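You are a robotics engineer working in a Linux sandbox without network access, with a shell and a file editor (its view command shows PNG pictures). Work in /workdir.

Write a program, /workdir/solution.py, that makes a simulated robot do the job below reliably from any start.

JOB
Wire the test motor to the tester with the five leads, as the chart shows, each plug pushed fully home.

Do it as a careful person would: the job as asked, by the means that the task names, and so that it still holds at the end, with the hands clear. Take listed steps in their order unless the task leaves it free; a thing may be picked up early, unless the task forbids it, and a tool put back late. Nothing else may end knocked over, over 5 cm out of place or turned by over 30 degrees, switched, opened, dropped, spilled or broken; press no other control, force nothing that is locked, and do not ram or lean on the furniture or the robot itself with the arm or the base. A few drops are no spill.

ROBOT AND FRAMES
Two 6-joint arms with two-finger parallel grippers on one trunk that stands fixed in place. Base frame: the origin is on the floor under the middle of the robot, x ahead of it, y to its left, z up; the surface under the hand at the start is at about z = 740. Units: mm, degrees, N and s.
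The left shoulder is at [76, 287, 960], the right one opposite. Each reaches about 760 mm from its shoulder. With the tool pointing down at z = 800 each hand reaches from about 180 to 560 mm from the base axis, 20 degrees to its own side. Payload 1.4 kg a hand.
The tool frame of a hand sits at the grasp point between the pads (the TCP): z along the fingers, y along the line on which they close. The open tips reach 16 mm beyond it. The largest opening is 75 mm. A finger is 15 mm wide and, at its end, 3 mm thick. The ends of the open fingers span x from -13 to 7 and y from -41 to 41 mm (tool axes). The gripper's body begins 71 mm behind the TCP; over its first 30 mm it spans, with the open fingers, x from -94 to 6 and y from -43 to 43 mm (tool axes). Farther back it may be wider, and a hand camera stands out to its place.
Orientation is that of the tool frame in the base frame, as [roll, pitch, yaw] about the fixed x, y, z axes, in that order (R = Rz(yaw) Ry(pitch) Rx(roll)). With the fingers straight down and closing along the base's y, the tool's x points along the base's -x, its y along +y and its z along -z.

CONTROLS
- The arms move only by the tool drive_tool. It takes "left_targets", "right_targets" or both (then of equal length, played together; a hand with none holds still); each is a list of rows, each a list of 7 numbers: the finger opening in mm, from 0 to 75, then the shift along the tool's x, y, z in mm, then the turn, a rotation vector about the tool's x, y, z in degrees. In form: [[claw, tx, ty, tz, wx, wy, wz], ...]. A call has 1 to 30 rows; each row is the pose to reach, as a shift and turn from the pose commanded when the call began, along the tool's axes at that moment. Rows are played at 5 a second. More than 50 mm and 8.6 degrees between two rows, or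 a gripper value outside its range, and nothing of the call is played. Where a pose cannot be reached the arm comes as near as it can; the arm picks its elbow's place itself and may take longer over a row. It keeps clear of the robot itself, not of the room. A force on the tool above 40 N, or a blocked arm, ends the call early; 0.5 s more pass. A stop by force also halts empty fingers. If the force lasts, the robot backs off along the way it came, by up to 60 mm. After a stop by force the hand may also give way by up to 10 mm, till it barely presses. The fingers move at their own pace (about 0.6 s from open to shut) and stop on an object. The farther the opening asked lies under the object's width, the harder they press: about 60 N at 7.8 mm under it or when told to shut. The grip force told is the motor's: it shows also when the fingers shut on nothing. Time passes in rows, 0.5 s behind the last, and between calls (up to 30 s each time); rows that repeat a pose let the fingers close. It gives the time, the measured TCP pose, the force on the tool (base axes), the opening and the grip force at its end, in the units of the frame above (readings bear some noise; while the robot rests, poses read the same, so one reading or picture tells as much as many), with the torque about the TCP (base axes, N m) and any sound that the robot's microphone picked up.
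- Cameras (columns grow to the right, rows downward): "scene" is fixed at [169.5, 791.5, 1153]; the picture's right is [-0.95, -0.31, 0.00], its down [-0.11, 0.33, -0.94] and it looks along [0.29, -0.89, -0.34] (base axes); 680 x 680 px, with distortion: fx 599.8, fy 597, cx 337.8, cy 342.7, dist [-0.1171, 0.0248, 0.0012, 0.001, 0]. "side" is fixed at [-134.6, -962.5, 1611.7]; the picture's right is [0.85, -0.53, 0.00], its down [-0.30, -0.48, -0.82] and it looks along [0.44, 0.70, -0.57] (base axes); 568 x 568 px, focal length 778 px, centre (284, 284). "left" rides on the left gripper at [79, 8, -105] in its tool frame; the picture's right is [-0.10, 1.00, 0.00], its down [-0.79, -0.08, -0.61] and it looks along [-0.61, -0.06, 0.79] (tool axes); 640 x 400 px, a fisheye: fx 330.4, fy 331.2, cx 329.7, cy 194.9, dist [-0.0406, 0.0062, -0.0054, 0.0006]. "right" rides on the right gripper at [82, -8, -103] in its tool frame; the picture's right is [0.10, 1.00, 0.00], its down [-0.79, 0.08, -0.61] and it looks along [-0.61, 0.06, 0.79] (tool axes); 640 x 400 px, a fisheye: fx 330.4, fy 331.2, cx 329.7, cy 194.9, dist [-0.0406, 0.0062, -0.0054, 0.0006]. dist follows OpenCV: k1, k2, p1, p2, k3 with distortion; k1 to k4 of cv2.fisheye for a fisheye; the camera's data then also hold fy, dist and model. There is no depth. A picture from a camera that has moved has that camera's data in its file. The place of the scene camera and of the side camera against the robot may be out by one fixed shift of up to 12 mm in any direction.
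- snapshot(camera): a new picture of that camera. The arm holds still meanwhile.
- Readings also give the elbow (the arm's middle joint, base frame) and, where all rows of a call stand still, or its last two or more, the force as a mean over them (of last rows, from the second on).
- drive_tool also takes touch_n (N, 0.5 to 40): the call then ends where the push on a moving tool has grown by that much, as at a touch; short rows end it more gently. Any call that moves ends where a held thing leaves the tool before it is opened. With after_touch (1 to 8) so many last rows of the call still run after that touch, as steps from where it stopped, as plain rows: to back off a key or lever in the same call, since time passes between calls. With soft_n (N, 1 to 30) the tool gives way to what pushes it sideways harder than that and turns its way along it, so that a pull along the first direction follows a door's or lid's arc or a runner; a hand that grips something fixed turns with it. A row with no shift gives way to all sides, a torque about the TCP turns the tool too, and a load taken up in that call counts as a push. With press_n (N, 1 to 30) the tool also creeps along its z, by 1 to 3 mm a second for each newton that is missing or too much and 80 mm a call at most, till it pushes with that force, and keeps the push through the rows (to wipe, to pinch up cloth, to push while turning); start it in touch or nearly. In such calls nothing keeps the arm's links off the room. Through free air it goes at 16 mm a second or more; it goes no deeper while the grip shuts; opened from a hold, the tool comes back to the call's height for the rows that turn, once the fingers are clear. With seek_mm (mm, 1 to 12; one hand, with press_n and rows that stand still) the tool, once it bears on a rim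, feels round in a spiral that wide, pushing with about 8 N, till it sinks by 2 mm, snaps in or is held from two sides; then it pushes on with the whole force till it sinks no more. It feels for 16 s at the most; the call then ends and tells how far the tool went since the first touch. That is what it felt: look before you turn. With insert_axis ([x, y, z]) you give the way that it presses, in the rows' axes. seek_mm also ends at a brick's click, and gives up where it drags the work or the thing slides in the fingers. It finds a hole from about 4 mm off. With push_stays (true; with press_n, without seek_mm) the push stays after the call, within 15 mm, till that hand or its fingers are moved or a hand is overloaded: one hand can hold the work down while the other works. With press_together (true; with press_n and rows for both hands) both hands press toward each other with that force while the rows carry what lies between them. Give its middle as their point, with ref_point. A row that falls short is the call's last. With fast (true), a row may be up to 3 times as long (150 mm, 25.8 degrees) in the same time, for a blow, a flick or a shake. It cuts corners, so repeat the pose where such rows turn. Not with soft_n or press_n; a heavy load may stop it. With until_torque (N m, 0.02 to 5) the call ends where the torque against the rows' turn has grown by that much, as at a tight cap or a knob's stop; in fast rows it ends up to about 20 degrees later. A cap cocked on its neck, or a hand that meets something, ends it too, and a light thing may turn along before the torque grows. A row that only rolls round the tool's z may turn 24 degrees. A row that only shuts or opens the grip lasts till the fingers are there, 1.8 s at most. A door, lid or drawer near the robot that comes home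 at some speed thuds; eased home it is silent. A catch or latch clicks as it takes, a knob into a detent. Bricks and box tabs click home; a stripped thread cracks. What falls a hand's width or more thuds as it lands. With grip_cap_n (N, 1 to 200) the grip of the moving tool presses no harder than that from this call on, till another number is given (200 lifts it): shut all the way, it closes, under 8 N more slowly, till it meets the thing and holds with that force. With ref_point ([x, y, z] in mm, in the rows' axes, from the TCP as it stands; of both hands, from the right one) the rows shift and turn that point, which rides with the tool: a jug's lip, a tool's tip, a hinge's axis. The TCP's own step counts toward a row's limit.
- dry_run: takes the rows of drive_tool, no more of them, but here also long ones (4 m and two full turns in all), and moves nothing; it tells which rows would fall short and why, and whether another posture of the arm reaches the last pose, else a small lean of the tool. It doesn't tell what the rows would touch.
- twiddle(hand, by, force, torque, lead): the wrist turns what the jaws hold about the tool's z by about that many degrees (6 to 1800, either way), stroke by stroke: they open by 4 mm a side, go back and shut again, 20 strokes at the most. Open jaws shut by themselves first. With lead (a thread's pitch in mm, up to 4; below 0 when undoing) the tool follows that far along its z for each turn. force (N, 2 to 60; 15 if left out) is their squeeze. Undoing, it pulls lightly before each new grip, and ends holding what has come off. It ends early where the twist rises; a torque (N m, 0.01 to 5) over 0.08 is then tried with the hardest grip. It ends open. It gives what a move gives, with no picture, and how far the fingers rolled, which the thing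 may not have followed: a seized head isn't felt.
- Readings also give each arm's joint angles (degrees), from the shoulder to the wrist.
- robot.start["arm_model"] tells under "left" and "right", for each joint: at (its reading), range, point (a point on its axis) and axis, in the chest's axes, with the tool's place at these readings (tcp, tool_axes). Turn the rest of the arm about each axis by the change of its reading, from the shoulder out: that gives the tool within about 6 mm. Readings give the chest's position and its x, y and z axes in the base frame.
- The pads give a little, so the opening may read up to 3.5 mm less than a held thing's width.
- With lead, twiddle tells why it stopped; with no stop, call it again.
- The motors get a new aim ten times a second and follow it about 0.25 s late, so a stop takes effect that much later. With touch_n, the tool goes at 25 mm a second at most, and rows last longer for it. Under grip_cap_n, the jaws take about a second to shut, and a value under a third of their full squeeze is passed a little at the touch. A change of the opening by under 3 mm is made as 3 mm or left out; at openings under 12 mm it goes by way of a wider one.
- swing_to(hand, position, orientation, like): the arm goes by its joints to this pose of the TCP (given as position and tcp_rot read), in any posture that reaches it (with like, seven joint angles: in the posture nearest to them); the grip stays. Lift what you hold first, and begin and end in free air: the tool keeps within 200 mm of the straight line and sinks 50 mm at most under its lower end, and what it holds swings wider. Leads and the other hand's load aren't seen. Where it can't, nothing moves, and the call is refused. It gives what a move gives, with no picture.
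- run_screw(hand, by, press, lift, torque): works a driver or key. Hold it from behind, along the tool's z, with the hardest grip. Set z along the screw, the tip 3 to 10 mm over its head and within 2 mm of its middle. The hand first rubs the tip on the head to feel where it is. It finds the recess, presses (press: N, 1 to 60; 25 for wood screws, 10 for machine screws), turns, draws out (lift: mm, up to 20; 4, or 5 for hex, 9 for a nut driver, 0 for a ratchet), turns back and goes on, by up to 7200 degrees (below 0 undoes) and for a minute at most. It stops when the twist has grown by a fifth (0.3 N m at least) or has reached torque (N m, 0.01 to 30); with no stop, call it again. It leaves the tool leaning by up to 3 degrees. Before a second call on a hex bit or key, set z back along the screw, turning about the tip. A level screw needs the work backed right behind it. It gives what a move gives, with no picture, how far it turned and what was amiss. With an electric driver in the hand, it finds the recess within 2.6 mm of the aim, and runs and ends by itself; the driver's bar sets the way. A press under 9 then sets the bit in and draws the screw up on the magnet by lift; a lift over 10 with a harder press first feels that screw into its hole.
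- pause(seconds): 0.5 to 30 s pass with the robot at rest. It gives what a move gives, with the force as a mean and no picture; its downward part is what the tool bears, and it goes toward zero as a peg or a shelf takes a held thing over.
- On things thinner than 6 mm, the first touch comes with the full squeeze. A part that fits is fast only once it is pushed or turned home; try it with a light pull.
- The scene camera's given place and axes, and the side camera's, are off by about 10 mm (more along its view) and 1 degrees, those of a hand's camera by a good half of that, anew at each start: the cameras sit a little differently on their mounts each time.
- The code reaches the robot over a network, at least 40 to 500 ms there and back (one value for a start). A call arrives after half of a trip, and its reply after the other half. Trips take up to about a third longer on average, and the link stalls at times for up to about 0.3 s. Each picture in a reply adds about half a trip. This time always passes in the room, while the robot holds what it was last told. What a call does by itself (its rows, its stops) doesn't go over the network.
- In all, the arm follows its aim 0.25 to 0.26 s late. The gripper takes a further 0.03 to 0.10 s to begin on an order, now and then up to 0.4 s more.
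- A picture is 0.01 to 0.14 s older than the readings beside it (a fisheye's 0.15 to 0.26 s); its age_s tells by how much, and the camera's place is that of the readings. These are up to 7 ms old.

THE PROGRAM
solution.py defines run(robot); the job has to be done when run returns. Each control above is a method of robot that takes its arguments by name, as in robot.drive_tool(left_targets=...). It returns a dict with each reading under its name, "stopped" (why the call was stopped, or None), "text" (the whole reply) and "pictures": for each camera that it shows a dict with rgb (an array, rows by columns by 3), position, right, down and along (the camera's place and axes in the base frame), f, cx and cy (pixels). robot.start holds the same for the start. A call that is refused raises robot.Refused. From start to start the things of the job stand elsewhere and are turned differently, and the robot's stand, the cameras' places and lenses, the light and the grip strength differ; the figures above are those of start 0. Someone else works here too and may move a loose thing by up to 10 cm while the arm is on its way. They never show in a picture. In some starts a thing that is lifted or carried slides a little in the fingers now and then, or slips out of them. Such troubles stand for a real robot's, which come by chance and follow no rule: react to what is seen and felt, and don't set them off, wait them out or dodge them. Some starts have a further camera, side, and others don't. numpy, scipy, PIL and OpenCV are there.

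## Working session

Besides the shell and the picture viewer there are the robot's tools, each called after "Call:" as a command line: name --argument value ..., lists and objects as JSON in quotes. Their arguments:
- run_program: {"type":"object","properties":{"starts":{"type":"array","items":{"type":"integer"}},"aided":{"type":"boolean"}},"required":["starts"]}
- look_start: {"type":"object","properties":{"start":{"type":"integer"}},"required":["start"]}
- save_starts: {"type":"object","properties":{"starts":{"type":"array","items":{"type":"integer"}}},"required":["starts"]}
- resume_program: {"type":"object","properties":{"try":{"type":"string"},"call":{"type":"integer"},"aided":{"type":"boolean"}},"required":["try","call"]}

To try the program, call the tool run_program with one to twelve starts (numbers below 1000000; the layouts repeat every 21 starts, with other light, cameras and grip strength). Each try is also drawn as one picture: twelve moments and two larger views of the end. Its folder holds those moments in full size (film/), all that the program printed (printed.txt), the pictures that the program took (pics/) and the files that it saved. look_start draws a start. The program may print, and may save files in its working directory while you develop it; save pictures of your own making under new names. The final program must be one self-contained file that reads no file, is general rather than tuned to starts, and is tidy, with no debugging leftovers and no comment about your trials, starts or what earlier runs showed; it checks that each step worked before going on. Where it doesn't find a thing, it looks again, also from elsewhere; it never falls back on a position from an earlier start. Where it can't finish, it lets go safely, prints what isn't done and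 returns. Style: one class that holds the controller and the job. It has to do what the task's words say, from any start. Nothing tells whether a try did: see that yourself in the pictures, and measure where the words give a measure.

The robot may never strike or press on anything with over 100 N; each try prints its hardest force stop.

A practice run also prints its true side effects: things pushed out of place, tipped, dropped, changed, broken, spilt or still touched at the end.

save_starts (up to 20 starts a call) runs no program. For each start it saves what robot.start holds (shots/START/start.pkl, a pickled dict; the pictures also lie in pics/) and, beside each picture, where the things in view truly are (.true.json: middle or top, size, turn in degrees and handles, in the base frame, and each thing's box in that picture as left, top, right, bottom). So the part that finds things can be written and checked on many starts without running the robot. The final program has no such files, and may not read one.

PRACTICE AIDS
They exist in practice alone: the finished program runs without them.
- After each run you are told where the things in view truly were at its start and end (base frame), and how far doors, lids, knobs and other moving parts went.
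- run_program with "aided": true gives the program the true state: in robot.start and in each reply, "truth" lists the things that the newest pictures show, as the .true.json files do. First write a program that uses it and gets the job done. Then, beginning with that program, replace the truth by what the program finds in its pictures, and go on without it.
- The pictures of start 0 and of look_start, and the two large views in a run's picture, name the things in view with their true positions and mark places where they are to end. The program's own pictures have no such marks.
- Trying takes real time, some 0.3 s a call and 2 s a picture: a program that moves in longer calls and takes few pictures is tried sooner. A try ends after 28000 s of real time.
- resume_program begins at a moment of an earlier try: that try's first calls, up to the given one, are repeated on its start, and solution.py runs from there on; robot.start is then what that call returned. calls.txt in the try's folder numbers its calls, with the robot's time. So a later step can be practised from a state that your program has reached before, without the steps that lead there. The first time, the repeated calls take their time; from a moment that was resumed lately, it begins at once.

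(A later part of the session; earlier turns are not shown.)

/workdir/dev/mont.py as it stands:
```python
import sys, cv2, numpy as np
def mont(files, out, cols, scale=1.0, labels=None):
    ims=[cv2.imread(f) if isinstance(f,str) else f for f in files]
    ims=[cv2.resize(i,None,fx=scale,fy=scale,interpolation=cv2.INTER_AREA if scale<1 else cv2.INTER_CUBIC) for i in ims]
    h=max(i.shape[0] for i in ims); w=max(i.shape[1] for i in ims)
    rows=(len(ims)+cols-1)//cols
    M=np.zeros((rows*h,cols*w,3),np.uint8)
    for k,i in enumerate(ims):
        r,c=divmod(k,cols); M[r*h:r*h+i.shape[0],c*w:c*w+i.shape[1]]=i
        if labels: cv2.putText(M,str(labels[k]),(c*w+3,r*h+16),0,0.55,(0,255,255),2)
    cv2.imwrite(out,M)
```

```bash
cd /workdir; sed -n 1,400p dev/p_job.py
```

```text
    # ------------------------------------------------------------------ survey

    def within_reach(self, hand, pose):
        """The pose, drawn towards the shoulder as far as the arm needs."""
        towards = self.unit(np.array([76, 287 if hand == "left" else -287, pose[1][2]]) - pose[1])
        nearer = ((pose[0], pose[1] + step * towards) for step in range(0, 161, 20))
        return next((pose for pose in nearer if self.margin(hand, pose) > 6), None)

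    def visit(self, hand, pose, gap):
        """Take a hand to a viewpoint, or as near as it gets, and return its picture."""
        self.opening[hand], pose = gap, self.within_reach(hand, pose)
        if pose:
            self.travel(hand, pose)
        return self.look(hand)

    def viewpoint(self, hand, offset, yaw, tilt):
        """A pose before the tester for the left hand, or its mirror image before the motor for the right."""
        panel, side = ("tester", 1) if hand == "left" else ("motor", -1)
        return self.tool(side * yaw, tilt), self.panels[panel][1] + np.multiply(offset, [1, side, 1])

    def find_panels(self):
        """Find both rows of sockets roughly; returns the pictures that showed them."""
        shown = []
        for x, y in ((300, 0), (300, 110), (300, -110), (370, 0), (260, 50)):
            places = {"left": (x, y + 130, 925.0), "right": (x, y - 190, 925.0)}
            order = self.HANDS if y >= 0 else self.HANDS[::-1]
            views = {hand: self.visit(hand, (self.tool(0, 45), np.array(places[hand])), 0) for hand in order}
            for panel, hand in zip(self.PANELS * 2, self.HANDS + self.HANDS[::-1]):
                pose = panel not in self.panels and self.find_panel(views[hand], panel)
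                if pose:
                    self.panels[panel] = pose
                    self.sight(views[hand], [panel], 20, 3)
            shown += views.values()
            if len(self.panels) == 2:
                return shown
        raise Unfinished("the sockets of the tester and the motor were not found")

    def sight_across(self, view, panel):
        """Find the rings of the panel that the other arm has measured; the arms may still disagree on its depth."""
        R, p = self.panels[panel]
        for depth in (0, 12, -12, 24, -24, 36, -36):
            self.panels[panel] = R, p + [depth, 0, 0]
            self.sight(view, [panel], 24, 5)
            if (panel, 0) in view.marks:
                break
        self.panels[panel] = R, p

    def measure_panels(self, aside):
        """Find the panels, calibrate the arms on their rings and copy their labels; aside shifts the viewpoints."""
        self.panels, self.labels, self.wording = {}, {}, defaultdict(list)
        views = self.find_panels()
        for offset, yaw, tilt, reach in (((-75, 0, 110), 0, 30, 30), ((-140, 0, 160), 0, 20, 18),
                                         ((-120, 130, 70), -35, 38, 18), ((-50, 0, 62), 0, 50, 14)):
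            for hand, panel in zip(self.HANDS, self.PANELS):
                views.append(self.visit(hand, self.viewpoint(hand, np.add(offset, [0, aside, 0]), yaw, tilt), 75))
                self.sight(views[-1], [panel], reach, 3)
            self.calibrate_arms(views)
        for view in views:
            self.sight_across(view, self.PANELS[view.hand == "left"])
        self.calibrate_arms(views)
        for view in views:
            self.sight(view, self.PANELS, 8, 3)
        self.calibrate_arms(views)
        for view in views[::-1]:
            panel = self.PANELS[self.HANDS.index(view.hand)]
            if sum(key[0] == panel for key in view.marks) >= 3:
                self.copy_labels(view, panel)
        self.note("survey", [len(v.marks) for v in views], ["%.1f" % np.abs(self.mark_misses(v)).max(initial=0) for v in views],
                  *[(p[1][:2], round(self.heading(p), 1)) for p in self.panels.values()], self.stand_edge)

    def survey(self):
        """Calibrate the hands' cameras, then measure the panels till all ten sockets and labels are known."""
        for hand in self.HANDS:
            view = self.view(hand, self.robot.start["pictures"][hand])
            self.balance(view)
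            self.calibrate_mount(view)
        for aside in (0, 30, -30):
            self.measure_panels(aside)
            if len(self.labels) == 10:
                return
            for hand in self.HANDS:
                self.park(hand)
        raise Unfinished("the sockets could not be measured")

    def study_chart(self):
        """Read the chart till no doubt is left, with the fingers open and shut so that they hide none of it."""
        evidence = {panel: np.zeros((5, 5)) for panel in self.PANELS}
        for (offset, yaw, tilt), hand in itertools.product(self.CHART_VIEWS, self.HANDS):
            views = [self.visit(hand, self.viewpoint(hand, offset, yaw, tilt), 75)]
            self.grip(hand, 0)
            for panel, match in self.chart_matches(views + [self.look(hand)]):
                evidence[panel] += match
            orders, margins = zip(*map(self.paired, evidence.values()))
            self.note("chart", orders, np.round(margins, 2).tolist())
            if min(margins) > 0.25:
                break
        if min(margins) < 0.05:
            raise Unfinished("the chart could not be read")
        self.chart = {colour: tuple(zip(self.PANELS, pair)) for colour, pair in zip(self.COLOURS, zip(*orders))}

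    # ------------------------------------------------------------------ finding and taking plugs

    def vacant(self, colour):
        return [key for key in self.chart[colour] if key not in self.filled]

    def seated(self, colour):
        return [key for key in self.chart[colour] if key in self.filled]

    def loose_plugs(self, view, colour):
        """Plugs of a colour that a picture shows on the bench, as (quality, pose); a clear one rates about 2.5."""
        plugs, seated = [], [self.socket(*key) - [15, 0, 0] for key in self.seated(colour)]
        for likeness, plug in self.lying_plugs(view, colour):
            score, plug = self.search_plug(view, colour, plug, range(-4, 5), range(-2, 3), [0], yaws=range(-8, 9, 4))
            plug, found = self.fit_plug(view, colour, plug, (2, 1, 1, 1, 4))
            level = self.on_level(view, self.project(view, plug[1]), self.SOCKET_Z)
            doubts = sum(name == colour and np.linalg.norm(plug[1] - place) < 25 for name, place in self.phantoms)
            distance = np.linalg.norm(plug[1] - self.camera(view)[1])
            quality = likeness + score + found - 0.25 * doubts - (distance - 350) / 800
            room = self.distance(plug[1] + np.outer([-15, 15], plug[0][:, 0]), self.panel_boxes()).min()
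            if quality > 1.5 and room > -4 and all(np.linalg.norm(level - seat) > 22 for seat in seated):
                plugs.append((quality, self.facing(view, colour, plug)))
        return plugs

    def facing(self, view, colour, plug):
        """The plug's pose, turned round if the cable shows at its front."""
        return (plug[0] @ self.frame(180), plug[1]) if self.cable_lead(view, colour, plug) < -10 else plug

    def lead_points(self, view, colour):
        """Where a picture shows a lead: on the bench, or arching down to it from a socket."""
        shown = self.mask(view.rgb, colour)
        for redder in self.FRINGES.get(colour, ()):
            core = cv2.morphologyEx(self.mask(view.rgb, redder), cv2.MORPH_OPEN, np.ones((2, 2)))
            shown *= 1 - cv2.dilate(core, np.ones((7, 7)))
        pixels = np.argwhere(shown)[:, ::-1]
        points = self.on_level(view, pixels, self.TABLE + 3)
        for height, key in itertools.product(range(10, 46, 7), self.seated(colour)):
            higher = self.on_level(view, pixels, self.TABLE + height)
            depth, aside, _ = (self.socket(*key) - higher).T
            hanging = (np.hypot(depth, aside) < 170 - 2.3 * height) & (np.abs(aside) < 1.2 * depth + 15)
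            points[hanging] = higher[hanging]
        return points[np.linalg.norm(points - self.camera(view)[1], axis=1) < 440]

    def scan(self, first, thorough=False):
        """Look over the bench till all loose plugs are accounted for; returns them as (colour, pose, quality)."""
        found = {colour: self.sightings.get(colour, []) for colour in self.chart if self.vacant(colour)}
        clutter = {colour: [] for colour in self.COLOURS}
        for offset, tilt, gap in self.OVERVIEWS:
            for hand in sorted(self.HANDS, key=lambda hand: hand != first):
                view = self.mended(self.visit(hand, self.viewpoint(hand, offset, 0, tilt), gap))
                for colour, plugs in found.items():
                    merged = []
                    for quality, plug in sorted(plugs + self.loose_plugs(view, colour), key=lambda entry: -entry[0]):
                        if all(np.linalg.norm(plug[1] - other[1]) > 45 for _, other in merged):
                            merged.append((quality, plug))
                    found[colour] = merged[:len(self.vacant(colour))]
                for colour, points in clutter.items():
                    points.append(self.lead_points(view, colour))
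            sure = sum(quality > self.SURE for plugs in found.values() for quality, _ in plugs)
            if sure + len(self.filled) >= 10 and not thorough:
                break
        footprint = np.array(list(itertools.product(np.linspace(-22, 15, 20), range(-6, 7, 2), [3 - self.RADIUS])))
        for colour, points in clutter.items():
            bodies = [footprint @ R.T + p for quality, (R, p) in found.get(colour, []) if quality > self.LIKELY]
            self.clutter[colour] = np.vstack([np.unique(np.round(np.vstack(points) / 4), axis=0) * 4, *bodies])
        self.note("scan", len(points), *["%s %.2f %s" % (c, q, self.describe(c, p)) for c, plugs in found.items() for q, p in plugs])
        self.sightings = {colour: [(min(quality, self.SURE + 0.05), plug) for quality, plug in plugs
                                   if quality > self.LIKELY] for colour, plugs in found.items()}
        return [(colour, plug, quality) for colour, plugs in found.items() for quality, plug in plugs]

    def park(self, hand):
        pose = self.tool(0, 10), np.array([260, 480 if hand == "left" else -480, 960.0])
        for _ in range(3):
            if np.linalg.norm(self.pose(hand)[1] - pose[1]) > 30:
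                self.travel(hand, pose)

    def hover_over(self, hand, pose, gap):
        """Bring a hand above a grasp, with the other one out of its way; tells whether it got there."""
        self.park(self.other(hand))
        self.opening[hand], above = gap, self.hover(pose, gap)
        self.travel(hand, above)
        self.realign(hand)
        return np.linalg.norm(self.pose(hand)[1] - above[1]) < 40

    def spot_plug(self, hand, job):
        """Measure a job's plug from close by; None if it is not there. Its cable may hold one end of it up."""
        view, colour, expected = self.mended(self.look(hand)), job.colour, self.levelled(job.plug)
        score, level = self.search_plug(view, colour, expected, np.arange(-27, 28, 1.5), range(-16, 17), [0],
                                        yaws=range(-20, 21, 5))
        options = []
        for pitch in (0, 6, -6, -12) if self.failures[job.key] % 3 < 2 else (0,):
            gain, plug = self.search_plug(view, colour, self.raised(level, abs(pitch) / 4),
                                          range(-15, 16), (-1, 0, 1), [0], [pitch], (-3, 0, 3))
            options.append((gain - 0.005 * abs(pitch), pitch, plug))
        score, pitch, plug = max(options, key=lambda option: option[0])
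        plug, found = self.fit_plug(view, colour, plug, (5, 3, 3, 2 if pitch else 1, 4), (3, 3, 2, 2))
        self.note("spot %.2f %.2f %.0f" % (score, found, self.cable_lead(view, colour, plug)), self.describe(colour, plug), pitch)
        if score < 0.42 or found < 0.35:
            self.phantoms.append((colour, expected[1]))
            return None
        plug = self.facing(view, colour, plug)
        R = self.frame(self.heading(plug), self.slope(plug) - 1.5 if pitch else 0)
        middle = self.on_level(view, self.project(view, plug[1]), self.LYING_Z + self.HALF * abs(R[2, 0]))
        return R, middle + self.misjudged[hand, job.key] * self.unit(R[:, 0] * [1, 1, 0])

    def approach(self, hand, pose):
        """Go to a pose closely enough for the fingers to straddle a plug; tells whether nothing stopped the hand."""
        goal = pose
        for _ in range(3):
            if not self.ease(hand, goal):
                return False
            miss = self.twist(self.pose(hand), pose)
            if abs(miss[:3] @ pose[0][:, 1]) < 1.7 and np.linalg.norm(miss[:2]) < 4:
                break
            goal = self.shifted(goal, 0.5 * miss)
        return True

    def touch_down(self, hand, pose):
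        """Lower the hand till the bench bears it; tells how far above the pose that is."""
        for height in np.arange(4.5, -13, -3):
            self.ease(hand, self.raised(pose, height), 5)
            if self.state[hand + "_wrist_force"][2] > 2.5:
                break
        self.note("down", height, self.twist(pose, self.pose(hand)), self.state[hand + "_wrist_force"])
        return self.pose(hand)[1][2] - pose[1][2]

    def take(self, hand, plug, grasp):
        """Close the fingers on a plug just spotted below and lift it; returns its pose in the tool frame, or None.

        The height at which the fingers meet the bench tells how far along the line of sight the plug lies."""
        ray = plug[1] - self.compose(self.pose(hand), self.mount[hand])[1]
        held, pose = None, self.grasp_pose(plug, grasp)
        for height, leeway in ((17, 2.5), (8, 3.5), (8, np.inf)):
            if not self.approach(hand, self.raised(pose, height)):
                break
            sunk = self.touch_down(hand, pose) - self.TOUCH
            if sunk > 8:
                break
            if not grasp.endwise:
                plug = plug[0], plug[1] + ray * sunk / ray[2]
                pose = self.grasp_pose(plug, grasp)
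            if grasp.endwise or abs((self.pose(hand)[1] - pose[1]) @ plug[0][:, 0]) < leeway:
                self.close_on_plug(hand, grasp)
                held = self.compose(self.inverse(self.pose(hand)), plug)
                self.note("gap", self.state[hand + "_finger_gap"], self.describe_held(self.straightened(held)))
                break
            self.ease(hand, self.raised(self.pose(hand), 7))
        above = self.hover(pose, grasp.gap)
        if held and not self.holding(hand, grasp.endwise):
            self.grip(hand, grasp.gap)
        elif held and grasp.roll:
            self.ease(hand, self.raised(above, 3 - self.HOVER))
        self.ease(hand, above)
        self.note("lifted", self.state[hand + "_finger_gap"], only=bool(grasp.roll))
        return held if self.holding(hand, grasp.endwise) else None

    def close_on_plug(self, hand, grasp):
        """Shut the fingers. A hand that leans sideways sinks halfway through, so that its higher finger gets a hold."""
        if grasp.roll:
            self.grip(hand, grasp.gap - 8)
            self.ease(hand, self.raised(self.pose(hand), -0.2 * abs(grasp.roll)))
        self.grip(hand, 2 * self.HALF - 6 if grasp.endwise else self.SHUT)

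    def straightened(self, held):
        """A plug's pose in the tool frame once the pads have centred it."""
        axis = self.unit(held[0][:, 0] * [1, 0, 1])
        return np.c_[axis, [0, 1, 0], np.cross(axis, [0, 1, 0])], held[1] * [1, 0, 1]

    def follow_plug(self, view, task, refine=False):
        """Measure the held plug anew if it has slid; tells whether it still sits well enough for its socket."""
        colour, plug = task.colour, self.compose(view.tool, task.held)
        if refine:
            plug = self.search_plug(view, colour, plug, range(-7, 8), (-0.7, 0, 0.7), [0])[1]
            plug = self.fit_plug(view, colour, plug, (2.5, 0.7, 0.6, 0.6, 1.5))[0]
        stayed = self.search_plug(view, colour, plug, [0], (-0.4, 0, 0.4), (-0.4, 0, 0.4))[0]
        slid, other = self.search_plug(view, colour, plug, (-6, 0, 6), (-0.7, 0, 0.7), np.arange(-9, 9.1, 0.6),
                                       range(-2, 21, 2))
        if slid > stayed + 0.09 + 0.01 * self.failures[task.key]:
            plug = self.fit_plug(view, colour, other, (3, 0.7, 1.5, 2, 1.5))[0]
        task.held = self.compose(self.inverse(view.tool), plug)
        self.note("held %.2f %.2f" % (stayed, slid), self.describe_held(task.held), only=refine or slid > stayed + 0.07)
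        R, p = self.compose(self.inverse(self.ready()), task.held)
        room = self.clearance([self.at_socket(task.key, task.held, (self.PIN, 0, 0))], 12)[0]
        return self.holding(task.hand) and slid > 0.33 and abs(self.turned(R)[1]) < 5.5 and p[2] > -4.3 and room > -1

    def snagged(self, view, colour):
        """The other leads that run through the slot between the fingers, in front of the held plug."""
        (R, p), half, snagged = view.tool, view.gap / 2, []
        slot, tips = (self.showing(view, [np.array(list(itertools.product(*box))) @ R.T + p]) > 0
                      for box in (((2, 6), (-half, half), (-10, 5)), ((6, 8), (-half - 6, half + 6), (8, 18))))
        for other in set(self.COLOURS) - {colour}:
            mask = cv2.morphologyEx(np.uint8(self.mask(2 * view.rgb, other)), cv2.MORPH_OPEN, np.ones((3, 3)))
            count, blobs = cv2.connectedComponents(mask)
            if np.any(np.minimum(*(np.bincount(blobs[zone], minlength=count)[1:] for zone in (slot, tips))) > 6):
                snagged.append(other)
        return snagged

    def holding(self, hand, endwise=False):
        width = 2 * (self.HALF if endwise else self.RADIUS)
        return width - 4 < self.state[hand + "_finger_gap"] < width + 12 * endwise

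    def lay_down(self, hand, held, spot, grasp):
        pose = self.grasp_pose(spot, grasp)
        self.travel(hand, self.hover(pose, grasp.gap), held)
        self.ease(hand, self.raised(pose, 6), 6)
        self.touch_down(hand, pose)
        self.opening[hand] = max(grasp.gap, 26)
        self.ease(hand, self.raised(self.pose(hand), 3))
        self.ease(hand, self.hover(pose, grasp.gap))

    def trace(self, colour, plug):
        """Follow a lead over the bench from its loose plug or, if that is hidden, from the other end.

        Returns its points, the lengths of cable from each to the loose and to the other end, and the loose end."""
        points = self.clutter[colour][self.distance(self.clutter[colour], self.panel_boxes()) > 0]
        sources = [plug[1]] if plug else [self.anchor(key) for key in self.seated(colour)] + list(points[:1])
        steps = cdist(*[np.vstack([*sources[:1], points])[:, :2]] * 2)
        bridged = np.where(np.arange(len(steps)) > 0, 30, 45 if plug else 150)
        lengths = dijkstra(steps * (steps < bridged[:, None]), indices=0)[1:]
        points, lengths = points[lengths < self.LEAD], lengths[lengths < self.LEAD]
        if plug or not len(points):
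            return points, lengths, self.LEAD - lengths, plug and plug[1]
        return points, lengths.max() - lengths, lengths, points[np.argmax(lengths)]

    def anchor(self, key):
        """Where the cable leaves a socket's plug."""
        return self.socket(*key) - [45, 0, 0]

    def cable_holds(self, colour, points, loose):
        """Poses for pinching a traced lead, each with its point's index: uncluttered and near the loose end first."""
        holds, lying = [], points[:, 2] < self.TABLE + 6
        for index in np.flatnonzero(lying & (loose > 55))[::4]:
            near = points[lying & (np.linalg.norm(points - points[index], axis=1) < 24), :2]
            spread, axes = np.linalg.eigh(np.cov(near.T)) if len(near) > 8 else ((1, 0), None)
            if spread[1] > 2.5 * spread[0]:
                yaw = np.degrees(np.arctan2(axes[1, 1], axes[0, 1]))
                for R in (self.tool(yaw, 15), self.tool(yaw + 180, 15)):
                    pose = R, np.r_[near.mean(axis=0), self.TABLE] - R @ [-4.5, 0, 16]
                    crowding = self.crowding(colour, pose, 24)
                    if crowding < 8 * self.rounds and self.clearance([pose], 24)[0] > 8:
                        holds.append((crowding + 3 * self.bad_luck(pose) + 0.1 * loose[index], pose, index))
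        return [hold[1:] for hold in sorted(holds, key=lambda hold: hold[0])]

    def tug_plan(self, colour, plug):
        """The hand, and the poses between which it can drag a loose plug into the open without straining the lead."""
        points, loose, tied, end = self.trace(colour, plug)
        others = np.vstack([points[:, :2] for name, points in self.clutter.items() if name != colour])
        places = np.array(list(itertools.product(
            self.front() - np.arange(80, 210, 25), np.arange(-90, 91, 20) * 3 + self.middle())))
        for (pose, index), hand in itertools.product(self.cable_holds(colour, points, loose), self.HANDS):
            if self.margin(hand, pose, self.hover(pose, 24)) > 6:
                towards = self.unit(end[:2] - places)
                pull, rest = np.linalg.norm(end[:2] - places, axis=1) - loose[index], places + towards * loose[index]
                cost = (0.15 * np.abs(pull - 110) + np.maximum(0, 30 - cdist(rest, others).min(axis=1, initial=30))
                        + 40 * np.maximum(0, -towards[:, 0]) + 0.6 * np.maximum(0, rest[:, 0] - self.front() + 90))
                for key in self.seated(colour):
                    cost[np.linalg.norm(places - self.anchor(key)[:2], axis=1) > tied[index]] = np.inf
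                for choice in np.argsort(cost)[:20]:
                    goal = pose[0], np.r_[places[choice], pose[1][2] + 12]
                    useful = pull[choice] > 50 and cost[choice] < 40 + 10 * self.rounds
                    if useful and self.clearance([goal], 24)[0] > 8 and self.margin(hand, goal) > 4:
                        return hand, pose, goal
        return None

    def tug(self, colour, plug=None):
        """Draw a plug that cannot be seen or taken into the open by its cable, held lightly so that it can slide.

        Returns the hand that was used, or None."""
        plan = self.tug_plan(colour, plug) if len(self.clutter[colour]) else None
        self.note("TUG", colour, plug and plug[1], plan and (plan[0], plan[1][1], self.heading(plan[1]), plan[2][1]))
        if not plan:
            return None
        hand, pose, goal = plan
        self.missed.append(pose)
        if not self.hover_over(hand, pose, 24):
            return hand
        offsets = (self.lead_points(self.look(hand), colour) - pose[1]) @ pose[0]
        aside = offsets[(np.abs(offsets[:, 0]) < 12) & (np.abs(offsets[:, 1]) < 22), 1]
        pose = pose[0], pose[1] + (np.median(aside) if len(aside) else 0) * pose[0][:, 1]
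        if len(aside) > 40 and self.approach(hand, self.raised(pose, 12)):
            self.touch_down(hand, (pose[0], np.r_[self.pose(hand)[1][:2], pose[1][2]]))
            self.opening[hand] = 0
            self.drive(hand, [self.aim[hand]] * 8, grip_cap_n=5)
            self.note("pinch", self.state[hand + "_finger_gap"], self.state[hand + "_grip_force"], np.median(aside), len(aside))
            if self.state[hand + "_finger_gap"] < 5:
                self.ease(hand, self.raised(self.pose(hand), 12))
                self.ease(hand, goal, 12)
            self.note("pinch", self.state[hand + "_finger_gap"], self.state[hand + "_grip_force"])
            self.opening[hand] = 24
            self.drive(hand, [self.aim[hand]] * 3, grip_cap_n=200)
        self.ease(hand, self.raised(self.pose(hand), self.HOVER))
        self.sightings[colour] = []
        return hand

    # ------------------------------------------------------------------ plugging in

    def new_task(self, hand, colour, key, held):
        """A plug on its way into a socket; bias is the hand's error as seen, lead what its commands have to add."""
        known = [place for place in self.biases if place[0] == hand]
        nearest = min(known, key=lambda place: np.linalg.norm(self.socket(*place[1]) - self.socket(*key)), default=None)
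```

```bash
cd /workdir; sed -n 400,780p dev/p_job.py
```

```text
        nearest = min(known, key=lambda place: np.linalg.norm(self.socket(*place[1]) - self.socket(*key)), default=None)
        bias = self.biases.get(nearest, np.zeros(6))
        return SimpleNamespace(hand=hand, colour=colour, key=key, held=held, bias=bias, lead=np.zeros(6))

    def tool_pose(self, task):
        return self.shifted(self.pose(task.hand), task.bias)

    def tip(self, task):
        """The held plug's tip from its socket's mouth, in the panel's axes."""
        R, p = self.compose(self.tool_pose(task), task.held)
        return (p + (self.HALF + self.PIN) * R[:, 0] - self.socket(*task.key)) @ self.panels[task.key[0]][0]

    def sight_panel(self, task, reach):
        """Take a picture and let the panel's marks correct where the hand is thought to be."""
        view = self.look(task.hand)
        view.tool = self.tool_pose(task)
        if any(self.locate(view, task.key[0], wider, task.held) for wider in (reach, 20)):
            self.locate(view, task.key[0], 5, task.held)
            task.bias = self.biases[task.hand, task.key] = self.twist(self.pose(task.hand), view.tool)
        return view

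    def sight_plug(self, task, reach):
        """Measure hand and plug before the socket; tells whether the plug still sits well enough in the fingers."""
        view = self.sight_panel(task, reach)
        self.note("sight", len(view.marks), task.key in view.marks, "tip", self.tip(task), "bias", task.bias,
                  self.describe(task.colour, self.compose(view.tool, task.held)))
        return self.follow_plug(view, task)

    def aim_turns(self, task, offset):
        pose = self.at_socket(task.key, task.held, offset)
        return self.turns_to(task.hand, self.shifted(pose, task.lead - task.bias))

    def run_up(self, task, offset):
        """Come up to the socket with each joint turning one way only, so that friction acts alike every time."""
        turns = self.aim_turns(task, offset)
        run = turns - self.aim_turns(task, offset - [15, 0, 0])
        drag, run = np.sign(run) * self.FRICTION, np.sign(run) * np.maximum(np.abs(run), 1)
        back = self.moved(task.hand, turns - run - drag)
        forth = [self.moved(task.hand, turns - run * share + drag) for share in (0.8, 0.6, 0.4, 0.2, 0, 0, 0)]
        self.drive(task.hand, self.line(self.aim[task.hand], back, 12) + [back] * 2 + forth)

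    def press(self, task, side, stages, step, hold=1):
        """Push the plug through stages of (depth, force), commanding as much more as the force bends the joints."""
        hand, rows = task.hand, [self.aim[task.hand]]
        drag = np.sign(self.aim_turns(task, [-3, *side]) - self.aim_turns(task, [-18, *side])) * self.FRICTION
        for depth, force in stages:
            turns, push = self.aim_turns(task, [depth, *side]), force * self.panels[task.key[0]][0][:, 0]
            (R, _), jacobian = self.chain(hand, self.joints(hand) + turns)
            lever = R @ (task.held[1] + (self.HALF + self.PIN) * task.held[0][:, 0])
            torques = np.degrees(jacobian[:3]).T @ push + jacobian[3:].T @ np.cross(lever, push)
            rows += self.line(rows[-1], self.moved(hand, turns + drag + torques / self.STIFFNESS), step)
        self.drive(hand, rows[1:] + rows[-1:] * hold)
        self.note("press", stages[-1], "tip", self.tip(task), "SNAP" * self.snapped)
        return self.tip(task)

    def relax(self, hand):
        """Take the load off the arm, leaving the hand where it is."""
        if np.linalg.norm(self.aim[hand][1] - self.reading(hand)[1]) > 1:
            self.glide(hand, self.reading(hand), 30)

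    def line_up(self, task, offset):
        """Bring the pin's tip to an offset from the socket by sight; tells whether the plug is still held well."""
        depth = 0
        for gain, leeway in zip((0.7, 0.6, 0.5, 0.4, 0.4, 0.4, 0.4), (1, 1, 1, 1.2, 1.4, 1.7, np.inf)):
            self.run_up(task, offset)
            if not self.sight_plug(task, 8):
                return False
            before, depth = depth, self.tip(task)[0]
            if np.linalg.norm((self.tip(task) - offset) / [4, 0.8, 1.1]) < leeway:
                return True
            if max(before, depth) < offset[0] - 2.3 and depth < before + 1:
                self.correct_hold(task, depth)
                task.lead, depth = np.zeros(6), 0
            else:
                task.lead += gain * self.twist(self.tool_pose(task), self.at_socket(task.key, task.held, offset))

    def correct_hold(self, task, depth):
        """The pin has met the panel while it was seen at another depth: move the plug along the line of sight."""
        ray = task.held[1] - self.mount[task.hand][1]
        task.held = task.held[0], task.held[1] - ray * (depth - 0.5) / (ray @ task.held[0][:, 0])
        self.note("held felt", self.describe_held(task.held))

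    def find_hole(self, task):
        """Line the pin up by sight and feel for the hole; tells whether the pin went in."""
        probes = list(self.PROBES)
        for _ in range(len(probes) + 1):
            offset = np.array([-3, *probes[0]]) + [0, 0, 0.7]
            if not self.line_up(task, offset):
                return False
            touch = self.press(task, offset[1:], ((3, 1), (6, 3.5)), 5.5)[0]
            depth = self.press(task, offset[1:], ((8, 5), (12, 8)), 8, 2)[0]
            if depth > 7 and depth - touch > 4.5 or self.snapped:
                return True
            self.relax(task.hand)
            if depth - touch < 2.5 and abs(touch - 0.5) > 3.5:
                self.correct_hold(task, touch)
            else:
                probes.append(probes.pop(0))
        return False

    def push_home(self, task, forces):
        """One firm push along the line that the pin has taken."""
        tip = self.tip(task)
        self.press(task, tip[1:] + [0, 1], [(min(tip[0] + force / 4, 22), force) for force in forces], 45, 3)
        self.relax(task.hand)

    def seat_gap(self, view, colour, home):
        """How far a plug in a socket stands off its home, from where its colour ends: (gap, how well it shows)."""
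        R = home[0]
        score, plug = self.search_plug(view, colour, home, np.arange(-16, 3.1, 0.5), (-0.7, 0, 0.7), [0])
        for droop in (9, 15):
            axes = self.frame(0, droop)
            hanging = self.compose(home, (axes, [self.HALF, 0, 0] - 27 * axes[:, 0]))
            likeness = self.search_plug(view, colour, hanging, range(-4, 3), range(-4, 5), [0], yaws=(-8, 0, 8))[0]
            if likeness > score + 0.03:
                return self.HANGING, likeness
        eye, steps = R.T @ (self.camera(view)[1] - plug[1]), np.arange(-6, 6.01, 0.1)
        rim = [[(self.HALF + step, 6.3 * np.cos(angle), 6.3 * np.sin(angle)) for step in steps]
               for angle in np.arctan2(eye[2], eye[1]) + np.radians([-30, -15, 0, 15, 30])]
        profile = self.sample(view.rgb, self.project(view, rim @ R.T + plug[1])).mean(axis=0) @ self.COLOURS[colour][3]
        end = steps[np.argmax(profile < (profile[:25].mean() + profile[-30:].mean()) / 2)]
        return (home[1] - plug[1]) @ R[:, 0] - end - 0.3, score

    def seated_plug(self, task):
        """Stand back from a socket and measure the gap between its plug and the panel; None if no plug is in it."""
        hand, R, mouth = task.hand, self.panels[task.key[0]][0], self.socket(*task.key)
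        task.held, best = None, (None, 0.47)
        for tilt, back, above in ((20, 38, 45), (30, 30, 50), (self.TILT, 25, 45), (12, 55, 55)):
            tool = self.tool(self.heading((R, mouth)), tilt)
            pose = tool, mouth + R @ [-back, 0, above] - tool @ self.FINGERTIP
            if self.margin(hand, pose) < 5:
                continue
            if np.linalg.norm(self.pose(hand)[1] - pose[1]) > 75 or self.pose(hand)[1][2] > pose[1][2] - 25:
                self.travel(hand, pose)
            self.ease(hand, self.shifted(pose, -task.bias * [1, 1, 1, 0, 0, 0]), 14)
            view = self.sight_panel(task, 10)
            gap, score = self.seat_gap(view, task.colour, (R, mouth - self.HALF * R[:, 0]))
            self.note("seat", task.key, task.colour, tilt, len(view.marks), "%.2f" % score, gap,
                      self.describe(task.colour, (R, mouth - (self.HALF + gap) * R[:, 0])))
            if len(view.marks) >= 3 and score > best[1] and gap > -2.5:
                best = gap, score
            if best[1] > 0.62 or len(view.marks) >= 3 and score < 0.25:
                break
        return best[0]

    def secure(self, task):
        """See that a socket's plug is fully home, and if not take hold again and push; tells whether it is home."""
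        for attempt in range(4):
            gap = self.seated_plug(task)
            if gap is None:
                self.filled.pop(task.key, None)
                return False
            self.filled[task.key] = task.colour
            if gap < 0.8 + 0.35 * attempt or attempt == 3:
                return gap < 1.9
            self.realign(task.hand)
            task.lead = np.zeros(6)
            for rise in (17, 17, np.interp(gap, (7, self.HANGING), (-1, -10))):
                pose = self.at_socket(task.key, self.ready(), (self.PIN - gap, 0, rise))
                self.ease(task.hand, self.shifted(pose, -task.bias), 6)
            self.grip(task.hand, self.SHUT)
            if self.holding(task.hand):
                plug = self.compose(self.at_socket(task.key, self.ready(), (self.PIN - gap, 0, 0)), self.ready())
                task.held = self.straightened(self.compose(self.inverse(self.tool_pose(task)), plug))
                jammed = attempt == 2 and gap > 1.9 and self.redone[task.key] < 2
                if (gap > 10 or jammed) and self.pull_out(task):
                    return False
                self.push_home(task, (2, 4, 8, 12, 16, 20, 24, 24 + 2 * attempt))
            self.grip(task.hand, 26)

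    def pull_out(self, task):
        """Draw a held plug that will not go home out of its socket and lay it down; tells whether it came out."""
        self.redone[task.key] += 1
        for force in (8, 16, 24):
            if self.tip(task)[0] > 5:
                self.press(task, self.tip(task)[1:], [(8, -force)], 12, 3)
                self.relax(task.hand)
        self.withdraw(task)
        if self.tip(task)[0] > 0:
            return False
        del self.filled[task.key]
        R = self.panels[task.key[0]][0]
        spot = R, self.socket(*task.key) + R @ [-100, 0, self.LYING_Z - self.SOCKET_Z]
        self.lay_down(task.hand, task.held, spot, self.grasp(0, self.TILT, along=self.BEHIND))
        return True

    def insert(self, task):
        """Carry a held plug to its socket and push it in; tells whether it went in."""
        if not self.travel(task.hand, self.at_socket(task.key, task.held, (-25, 0, 3)), task.held):
            return False
        self.realign(task.hand)
        self.snapped = False
        if self.sight_plug(task, 12) and self.find_hole(task):
            self.push_home(task, (12, 16, 20, 24))
            if self.snapped or self.tip(task)[0] > 7:
                return True
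        self.withdraw(task)
        return self.tip(task)[0] > 5

    def withdraw(self, task):
        R, p = self.pose(task.hand)
        self.ease(task.hand, (R, p - [28 + max(self.tip(task)[0], -28), 0, 0]))

    # ------------------------------------------------------------------ the job

    def other(self, hand):
        return self.HANDS[hand == "left"]

    def destination(self, colour, plug, plugs):
        """The socket for a plug: of a lead's two loose ends, the one on the tester's side goes to the tester."""
        keys = self.vacant(colour)
        sides = [other[1][1] for name, other, _ in plugs if name == colour and other is not plug]
        divide = sides[0] if sides else np.mean([self.socket(*key)[1] for key in keys])
        return max(keys, key=lambda key: np.sign(plug[1][1] - divide) * self.socket(*key)[1])

    def inside(self, plug):
        """Whether a plug lies within the span of the sockets."""
        return self.socket("motor", 4)[1] - 40 < plug[1][1] < self.socket("tester", 0)[1] + 40

    def urgency(self, job):
        """Sorting key: first the plugs that could slip under the stand, get covered by leads, or fall off the top."""
        x, depth = job.plug[1][0], self.front() - job.plug[1][0]
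        troubles = job.quality < self.LIKELY, self.failures[job.key] // 3, job.key in self.deferred, job.crowded
        if x < self.stand_edge + 45:
            return troubles, 0, x
        if self.inside(job.plug):
            return troubles, 2 if job.blocked else 1, depth
        return troubles, 3 if depth > self.BRINK else 4, depth

    def jobs(self, plugs):
        """What is to be done with each loose plug, the most urgent first."""
        jobs = [SimpleNamespace(colour=colour, plug=plug, quality=quality, key=self.destination(colour, plug, plugs),
                                others=[other for _, other, seen in plugs if other is not plug and seen > self.LIKELY])
                for colour, plug, quality in plugs]
        for job in jobs:
            job.blocked = any(self.in_front(other, job.key) for other in job.others)
            grasp = self.grasp(0, self.TILT, along=self.BEHIND)
            job.crowded = self.crowding(job.colour, self.grasp_pose(job.plug, grasp), grasp.gap) > 30
            job.rivals = [other.key for other in jobs if other is not job and self.inside(other.plug)]
            job.buries = (self.front() - job.plug[1][0] > 70 and self.rounds < 3
                          and any(self.in_front(other, job.key, 70, 70) for other in job.others))
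        return sorted((job for job in jobs if self.failures[job.key] < 5 * self.rounds and not job.buries),
                      key=self.urgency)

    def plan(self, job):
        """Where to take a plug: straight to its socket if that can be done well, else to a better place."""
        direct = self.direct_plan(job.colour, job.plug, job.key)
        in_the_way = (job.blocked and not self.shifted_ends[job.key]
                      and any(self.in_front(job.plug, key) for key in job.rivals))
        if direct and (direct.cost < 14 and not in_the_way or job.key in self.shifted_last):
            return direct
        shift = self.shift_plan(job)
        return shift if shift and (not direct or shift.cost < direct.cost - 5 + 12 * in_the_way) else direct

    def work_on(self, job):
        """Plug one end in, or else move it to where that can be done next; returns the hand that was used, or None."""
        hand, colour, key = None, job.colour, job.key
        self.sightings[colour] = [(self.SURE - 0.1, plug) for _, plug in self.sightings[colour] if plug is not job.plug]
        if self.stuck[key] >= 2:
            self.scan("left", thorough=True)
            self.stuck[key], hand = 0, self.tug(colour, job.plug)
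            if hand:
                return hand
        self.stuck[key] += 1
        for _ in range(4):
            plan = self.plan(job)
            if not plan:
                break
            hand, grasp = plan.hand, plan.grasp
            self.note("PLAN", colour, key, hand, vars(grasp), plan.spot and (plan.spot[1], self.heading(plan.spot)), job.blocked)
            plug = self.hover_over(hand, self.grasp_pose(job.plug, grasp), grasp.gap) and self.spot_plug(hand, job)
            if not plug:
                break
            pose, change, job.plug = self.grasp_pose(plug, grasp), self.twist(job.plug, plug), plug
            feasible = self.margin(hand, pose) > 1 and self.clearance([pose], grasp.gap)[0] > -4
            if not feasible or np.linalg.norm(change[:3]) > 18 or abs(change[5]) > 12:
                continue
            if self.carry(job, plan):
                return hand
            self.setbacks[hand, key] += 1
            self.missed.append(pose)
            break
        self.failures[key] += 1
        return hand

    def carry(self, job, plan):
        """Take the plug under the hand and bring it where the plan says; tells whether it got there."""
        hand, grasp = plan.hand, plan.grasp
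        held = self.take(hand, job.plug, grasp)
        self.shifted_last.discard(job.key)
        if not held:
            return False
        view = self.look(hand)
        snagged = self.snagged(view, job.colour)
        self.note("SNAGGED", snagged, only=bool(snagged))
        if snagged and self.snags[job.key] < 3 * self.rounds:
            self.snags[job.key] += 1
            self.deferred |= {job.key} if any(map(self.vacant, snagged)) else set()
            self.lay_down(hand, held, self.spot_aside(job, plan), grasp)
            return False
        self.stuck[job.key] = 0
        if plan.spot:
            arrived = self.travel(hand, self.hover(self.grasp_pose(plan.spot, grasp), grasp.gap), held)
            self.lay_down(hand, held, plan.spot if arrived else job.plug, grasp)
            self.shifted_last.add(job.key)
            self.shifted_ends[job.key] += 1
            return arrived and self.shifted_ends[job.key] <= 4
        task = self.new_task(hand, job.colour, job.key, self.straightened(held))
        if self.follow_plug(view, task, True) and self.insert(task):
            self.relax(hand)
            self.grip(hand, 26)
            self.filled[job.key] = job.colour
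            self.secure(task)
        elif self.state[hand + "_finger_gap"] > self.SHUT + 2:
            ahead = self.compose(self.inverse(self.straightened(held)), task.held)[1][0]
            self.misjudged[hand, job.key] = np.clip(0.7 * self.misjudged[hand, job.key] + 0.6 * (ahead - 1.5), -5, 5)
            self.lay_down(hand, held, job.plug, grasp)
        return job.key in self.filled

    def inspect(self):
        """Look at every socket, and push home any plug that has come loose; returns the sockets that are not done."""
        undone = []
        for key, colour in sorted(((key, colour) for colour, keys in self.chart.items() for key in keys),
                                  key=lambda entry: self.socket(*entry[0])[1]):
            hand = max(self.HANDS, key=lambda hand: self.socket_margin(hand, key))
            self.park(self.other(hand))
            self.opening[hand] = 26
            if not self.secure(self.new_task(hand, colour, key, None)):
                undone.append(key)
        self.park(hand)
        return undone

    def wire(self, hand="left"):
        """Plug in one end after another; returns the sockets that are not done."""
        for _ in range(70):
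            used = None
            if len(self.filled) < 10:
                self.note("MARK", hand)
                used = next(filter(None, map(self.work_on, self.jobs(self.scan(hand)))), None)
                hand = used or hand
            if not used:
                self.note("MARK", hand)
                undone, self.rounds = self.inspect(), self.rounds + 1
                if not undone or self.rounds > 5:
                    return undone
                for colour in filter(self.vacant, self.chart):
                    seen = [plug for name, plug, quality in self.scan(hand, thorough=True)
                            if name == colour and quality > self.SURE]
                    self.tug(colour, seen[0] if len(seen) == len(self.vacant(colour)) == 1 else None)
                self.sightings = {}
        return self.inspect()

    def leave(self, hand):
        """Set down whatever a hand still holds, and take it clear of the work."""
        if self.panels and self.state[hand + "_finger_gap"] > self.opening[hand] + 3:
            R, p = self.pose(hand)
            self.travel(hand, (R, np.array([min(p[0], self.front() - 80), p[1], self.TABLE + 18])))
            self.grip(hand, 44)
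        self.park(hand)

    def perform(self):
        """Do the job, and say what is left undone."""
        try:
            self.survey()
            self.study_chart()
            for panel, index in self.wire():
                print(f"Not done: socket {index + 1} from the left on the {panel} has no plug fully home.")
        except Unfinished as trouble:
            print(f"Not done: no lead is plugged in, as {trouble}.")
        finally:
            for hand in self.HANDS:
                self.leave(hand)
```

```bash
cd /workdir; cat runs/042_start186/notes.txt | cut -c1-250; cat runs/042_start186/printed.txt | head -20; ls runs/042_start186/pics | wc -l; cat dev/zoom.py; cat dev/off.py
```

```text
#20 survey [10 10 10 9 10 10 9 9 9 8] [0.1 0.1 0.2 0.4 0.2 0.3 0.7 0.2 0.2 0.4] (([532.2 87.5]) (0.8)) (([ 535.4 -184.7]) (0.7)) 179.0
#24 chart ([0 3 4 2 1] [1 3 2 4 0]) [0.23 0.0]
#28 chart ([0 3 4 2 1] [1 3 2 4 0]) [0.46 0.0]
#32 chart ([0 3 4 2 1] [1 3 2 0 4]) [0.68 0.0]
#36 chart ([0 3 4 2 1] [1 3 2 4 0]) [0.91 0.0]
#40 chart ([0 3 4 2 1] [1 3 2 4 0]) [1.12 0.0]
#44 chart ([0 3 4 2 1] [1 3 2 0 4]) [1.37 0.0]
Not done: no lead is plugged in, as the chart could not be read.
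0 filled {} rounds 1
52
from off import *
import os
# zoom.py RUN cols zoom w h cx cy n...   (crop of the picture turned upright; n = my call number)
def files(run):
    d=sorted(glob.glob('/workdir/runs/%s*'%run))[-1]
    log=pickle.load(open(d+'/log.pkl','rb'))
    fs=sorted([f for f in glob.glob(d+'/pics/*.png') if int(os.path.basename(f).split('_')[0])>0],key=lambda f:int(os.path.basename(f).split('_')[0]))
    ns=[e[0] for e in log if e[1]=='snapshot']
    return dict(zip(ns,fs[-len(ns):] if len(fs)>len(ns) else fs))
if __name__=='__main__':
    F=files(sys.argv[1]); cols=int(sys.argv[2]); z=float(sys.argv[3]); W,H,cx,cy=map(int,sys.argv[4:8]); ims=[]; L=[]
    for n in sys.argv[8:]:
        n=str(min(F,key=lambda k:abs(k-int(n)))); f=F[int(n)]; im=cv2.imread(f)[::-1,::-1]
        off=(-8 if 'left' in f else 28)
        im=(255*(im/255.)**.75).astype(np.uint8); ims.append(crop(im,cx+off,cy,W,H,z)); L.append('#'+n+os.path.basename(f)[3:-4])
    mont(ims,'/workdir/view/a.png',cols,1,L)
import sys,importlib; sys.path.insert(0,'/workdir/dev')
from lib import *
from mont import mont
from types import SimpleNamespace
np.set_printoptions(precision=2,suppress=True,linewidth=170)
def mk(start,mod='core'):
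    W=importlib.import_module(mod).Wiring
    return W(SimpleNamespace(start=start))
def spy(w):
    """record the outline of the last fit"""
    f=w.fit; w.drawn=[]
    def g(view,outline,sigma,reaches,*a,**k):
        x,found=f(view,outline,sigma,reaches,*a,**k)[:2]
        w.drawn.append((w.project(view,outline(x)[0](x)),found)); return x,found
    w.fit=g
def draw(view,items,z=4,box=None,size=(110,110)):
    if box is None:
        c=np.vstack([i[0] for i in items]); c=(c.min(0)+c.max(0))/2
    else: c=np.array(box,float)
    im=crop((255*(np.clip(view.rgb,0,255)/255)**.8).astype(np.uint8)[:,:,::-1].copy(),c[0],c[1],size[0],size[1],z)
    for px,fd in items:
        for q,f in zip(px,fd):
            u=(q-c+np.array(size)/2)*z
            cv2.circle(im,(int(u[0]*16),int(u[1]*16)),20,(255,255,255) if f else (255,0,255),-1,cv2.LINE_AA,4)
    return im[::-1,::-1].copy()
def replay(run,mod='core'):
    """yields (w, call number, picture file, view) for each snapshot of a run"""
    import os
    d=sorted(glob.glob('/workdir/runs/%s*'%run))[-1]; s=int(d.split('start')[-1].split('_')[0])
    log=pickle.load(open(d+'/log.pkl','rb'))
    start=load(s); w=mk(start,mod)
    fs=sorted([f[:-4] for f in glob.glob(d+'/pics/*.png') if int(os.path.basename(f).split('_')[0])>0],key=lambda f:int(os.path.basename(f).split('_')[0]))
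    return w,start,log,fs
def views(run,mod='core'):
    """w, list of (call, view, picture, file) with offsets zero"""
    w,start,log,fs=replay(run,mod)
    for h in w.HANDS:
        v=w.view(h,start['pictures'][h]); w.balance(v); w.calibrate_mount(v)
    out=[]; fs=list(fs)
    for e in log:
        n,name,k,r=e[:4]
        if name=='snapshot':
            f=fs.pop(0); p=pic(f)
            if k['camera'] in w.HANDS: v=w.view(k['camera'],p); v.state=w.state; v.truth=r.get('truth'); v.n=n; v.file=f; out.append(v)
        elif 'left_position' in r: w.state=r
    return w,out
def restore(run,tag=-1,mod='full'):
    d=sorted(glob.glob('/workdir/runs/%s*'%run))[-1]; ck=pickle.load(open(d+'/ck.pkl','rb'))
    n=tag if tag in ck else sorted(ck)[tag]
    dd,extra=pickle.loads(ck[n]); W=importlib.import_module(mod).Wiring
    w=W.__new__(W); w.__dict__.update(dd); return w,extra
def u8(a): return np.clip(a,0,255).astype(np.uint8)[...,::-1].copy()
```

```bash
cd /workdir/dev; python3 zoom.py 042_start186 3 0.8 640 400 320 200 22 24 26 28 30 32 && echo ok; cat t34.py; cat t33.py; cat t32.py; grep -n "CHART_VIEWS" -A2 core.py
```

```text
ok
from t33 import *
WANT={'tester':[0,3,4,2,1],'motor':[1,3,2,4,0]}
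for run in (sys.argv[1:] or RUNS):
    w,st=loadc(run); w.labels={}; w.wording=full.defaultdict(list)
    for v,p in st['label_views']: w.copy_labels(v,p)
    for k,views in enumerate(st['charts']):
        s=''
        for p,m in w.chart_matches(views):
            o,mar=w.paired(m); s+=' %s %s min %.2f mar %.2f'%(p[0],'ok' if o==WANT[p] else 'WRONG',m[range(5),o].min(),mar)
        print(run[4:],k,s)
from off import *
import full
def loadc(run):
    d,store=pickle.load(open('../cks/chart_%s.pkl'%run,'rb'))
    w=full.Wiring.__new__(full.Wiring); w.__dict__.update(d); return w,store
RUNS=[f.split('chart_')[1][:-4] for f in sorted(glob.glob('../cks/chart_*.pkl'))]
if __name__=='__main__':
    ims=[]
    for run in sys.argv[1:]:
        w,st=loadc(run); views=st['charts'][-1]
        middle = np.mean([p for _, p in w.panels.values()], axis=0) + [220, 0, 250]
        grid = w.face((np.eye(3), middle), 400, 220, 1)
        flat = np.full(grid.shape, 255, np.float32)
        for view in views[::-1]:
            pixels = w.project(view, grid)
            clear = w.sample(cv2.erode(w.past_hand(view), np.ones((9, 9))), pixels) > 0.99
            flat[clear] = w.sample(view.rgb, pixels)[clear]
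        im=np.ascontiguousarray(flat[:,100:700,::-1].clip(0,255).astype(np.uint8)); cv2.putText(im,run,(5,20),0,.6,(0,0,255),2); ims.append(im)
    cv2.imwrite('../view/a.png',np.vstack([np.hstack(ims[i:i+2]) for i in range(0,len(ims),2)]))
"""cache the views of survey/chart per run for offline label work"""
from fresh import *
import full
for run in sys.argv[1:]:
    f='../cks/chart_%s.pkl'%run
    w=fresh(run); store={'label_views':[], 'charts':[]}
    oc=w.copy_labels
    def cl(view,panel): store['label_views'].append((view,panel)); oc(view,panel)
    w.copy_labels=cl
    try: w.survey()
    except (End,Exception) as e: print(run,repr(e)); continue
    def rc(views): store['charts'].append(views); return None
    w.read_chart=rc
    try: w.study_chart()
    except (End,Exception) as e: pass
    d={k:v for k,v in w.__dict__.items() if k not in('robot',) and not callable(v)}
    d['state']={k:v for k,v in d['state'].items() if k!='pictures'}
    pickle.dump((d,store),open(f,'wb')); print(run,len(store['label_views']),len(store['charts']))
47:    CHART_VIEWS = [((-100, 0, 200), -15, 62), ((-140, 40, 170), -20, 66), ((-80, -20, 230), -10, 55)]
48-    # Viewpoints over the bench: offset from a panel, tilt of the hand, finger gap.
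49-    OVERVIEWS = [((-190, 140, 175), 0, 12), ((-110, 90, 165), 5, 12), ((-175, 90, 105), -28, 75),
```

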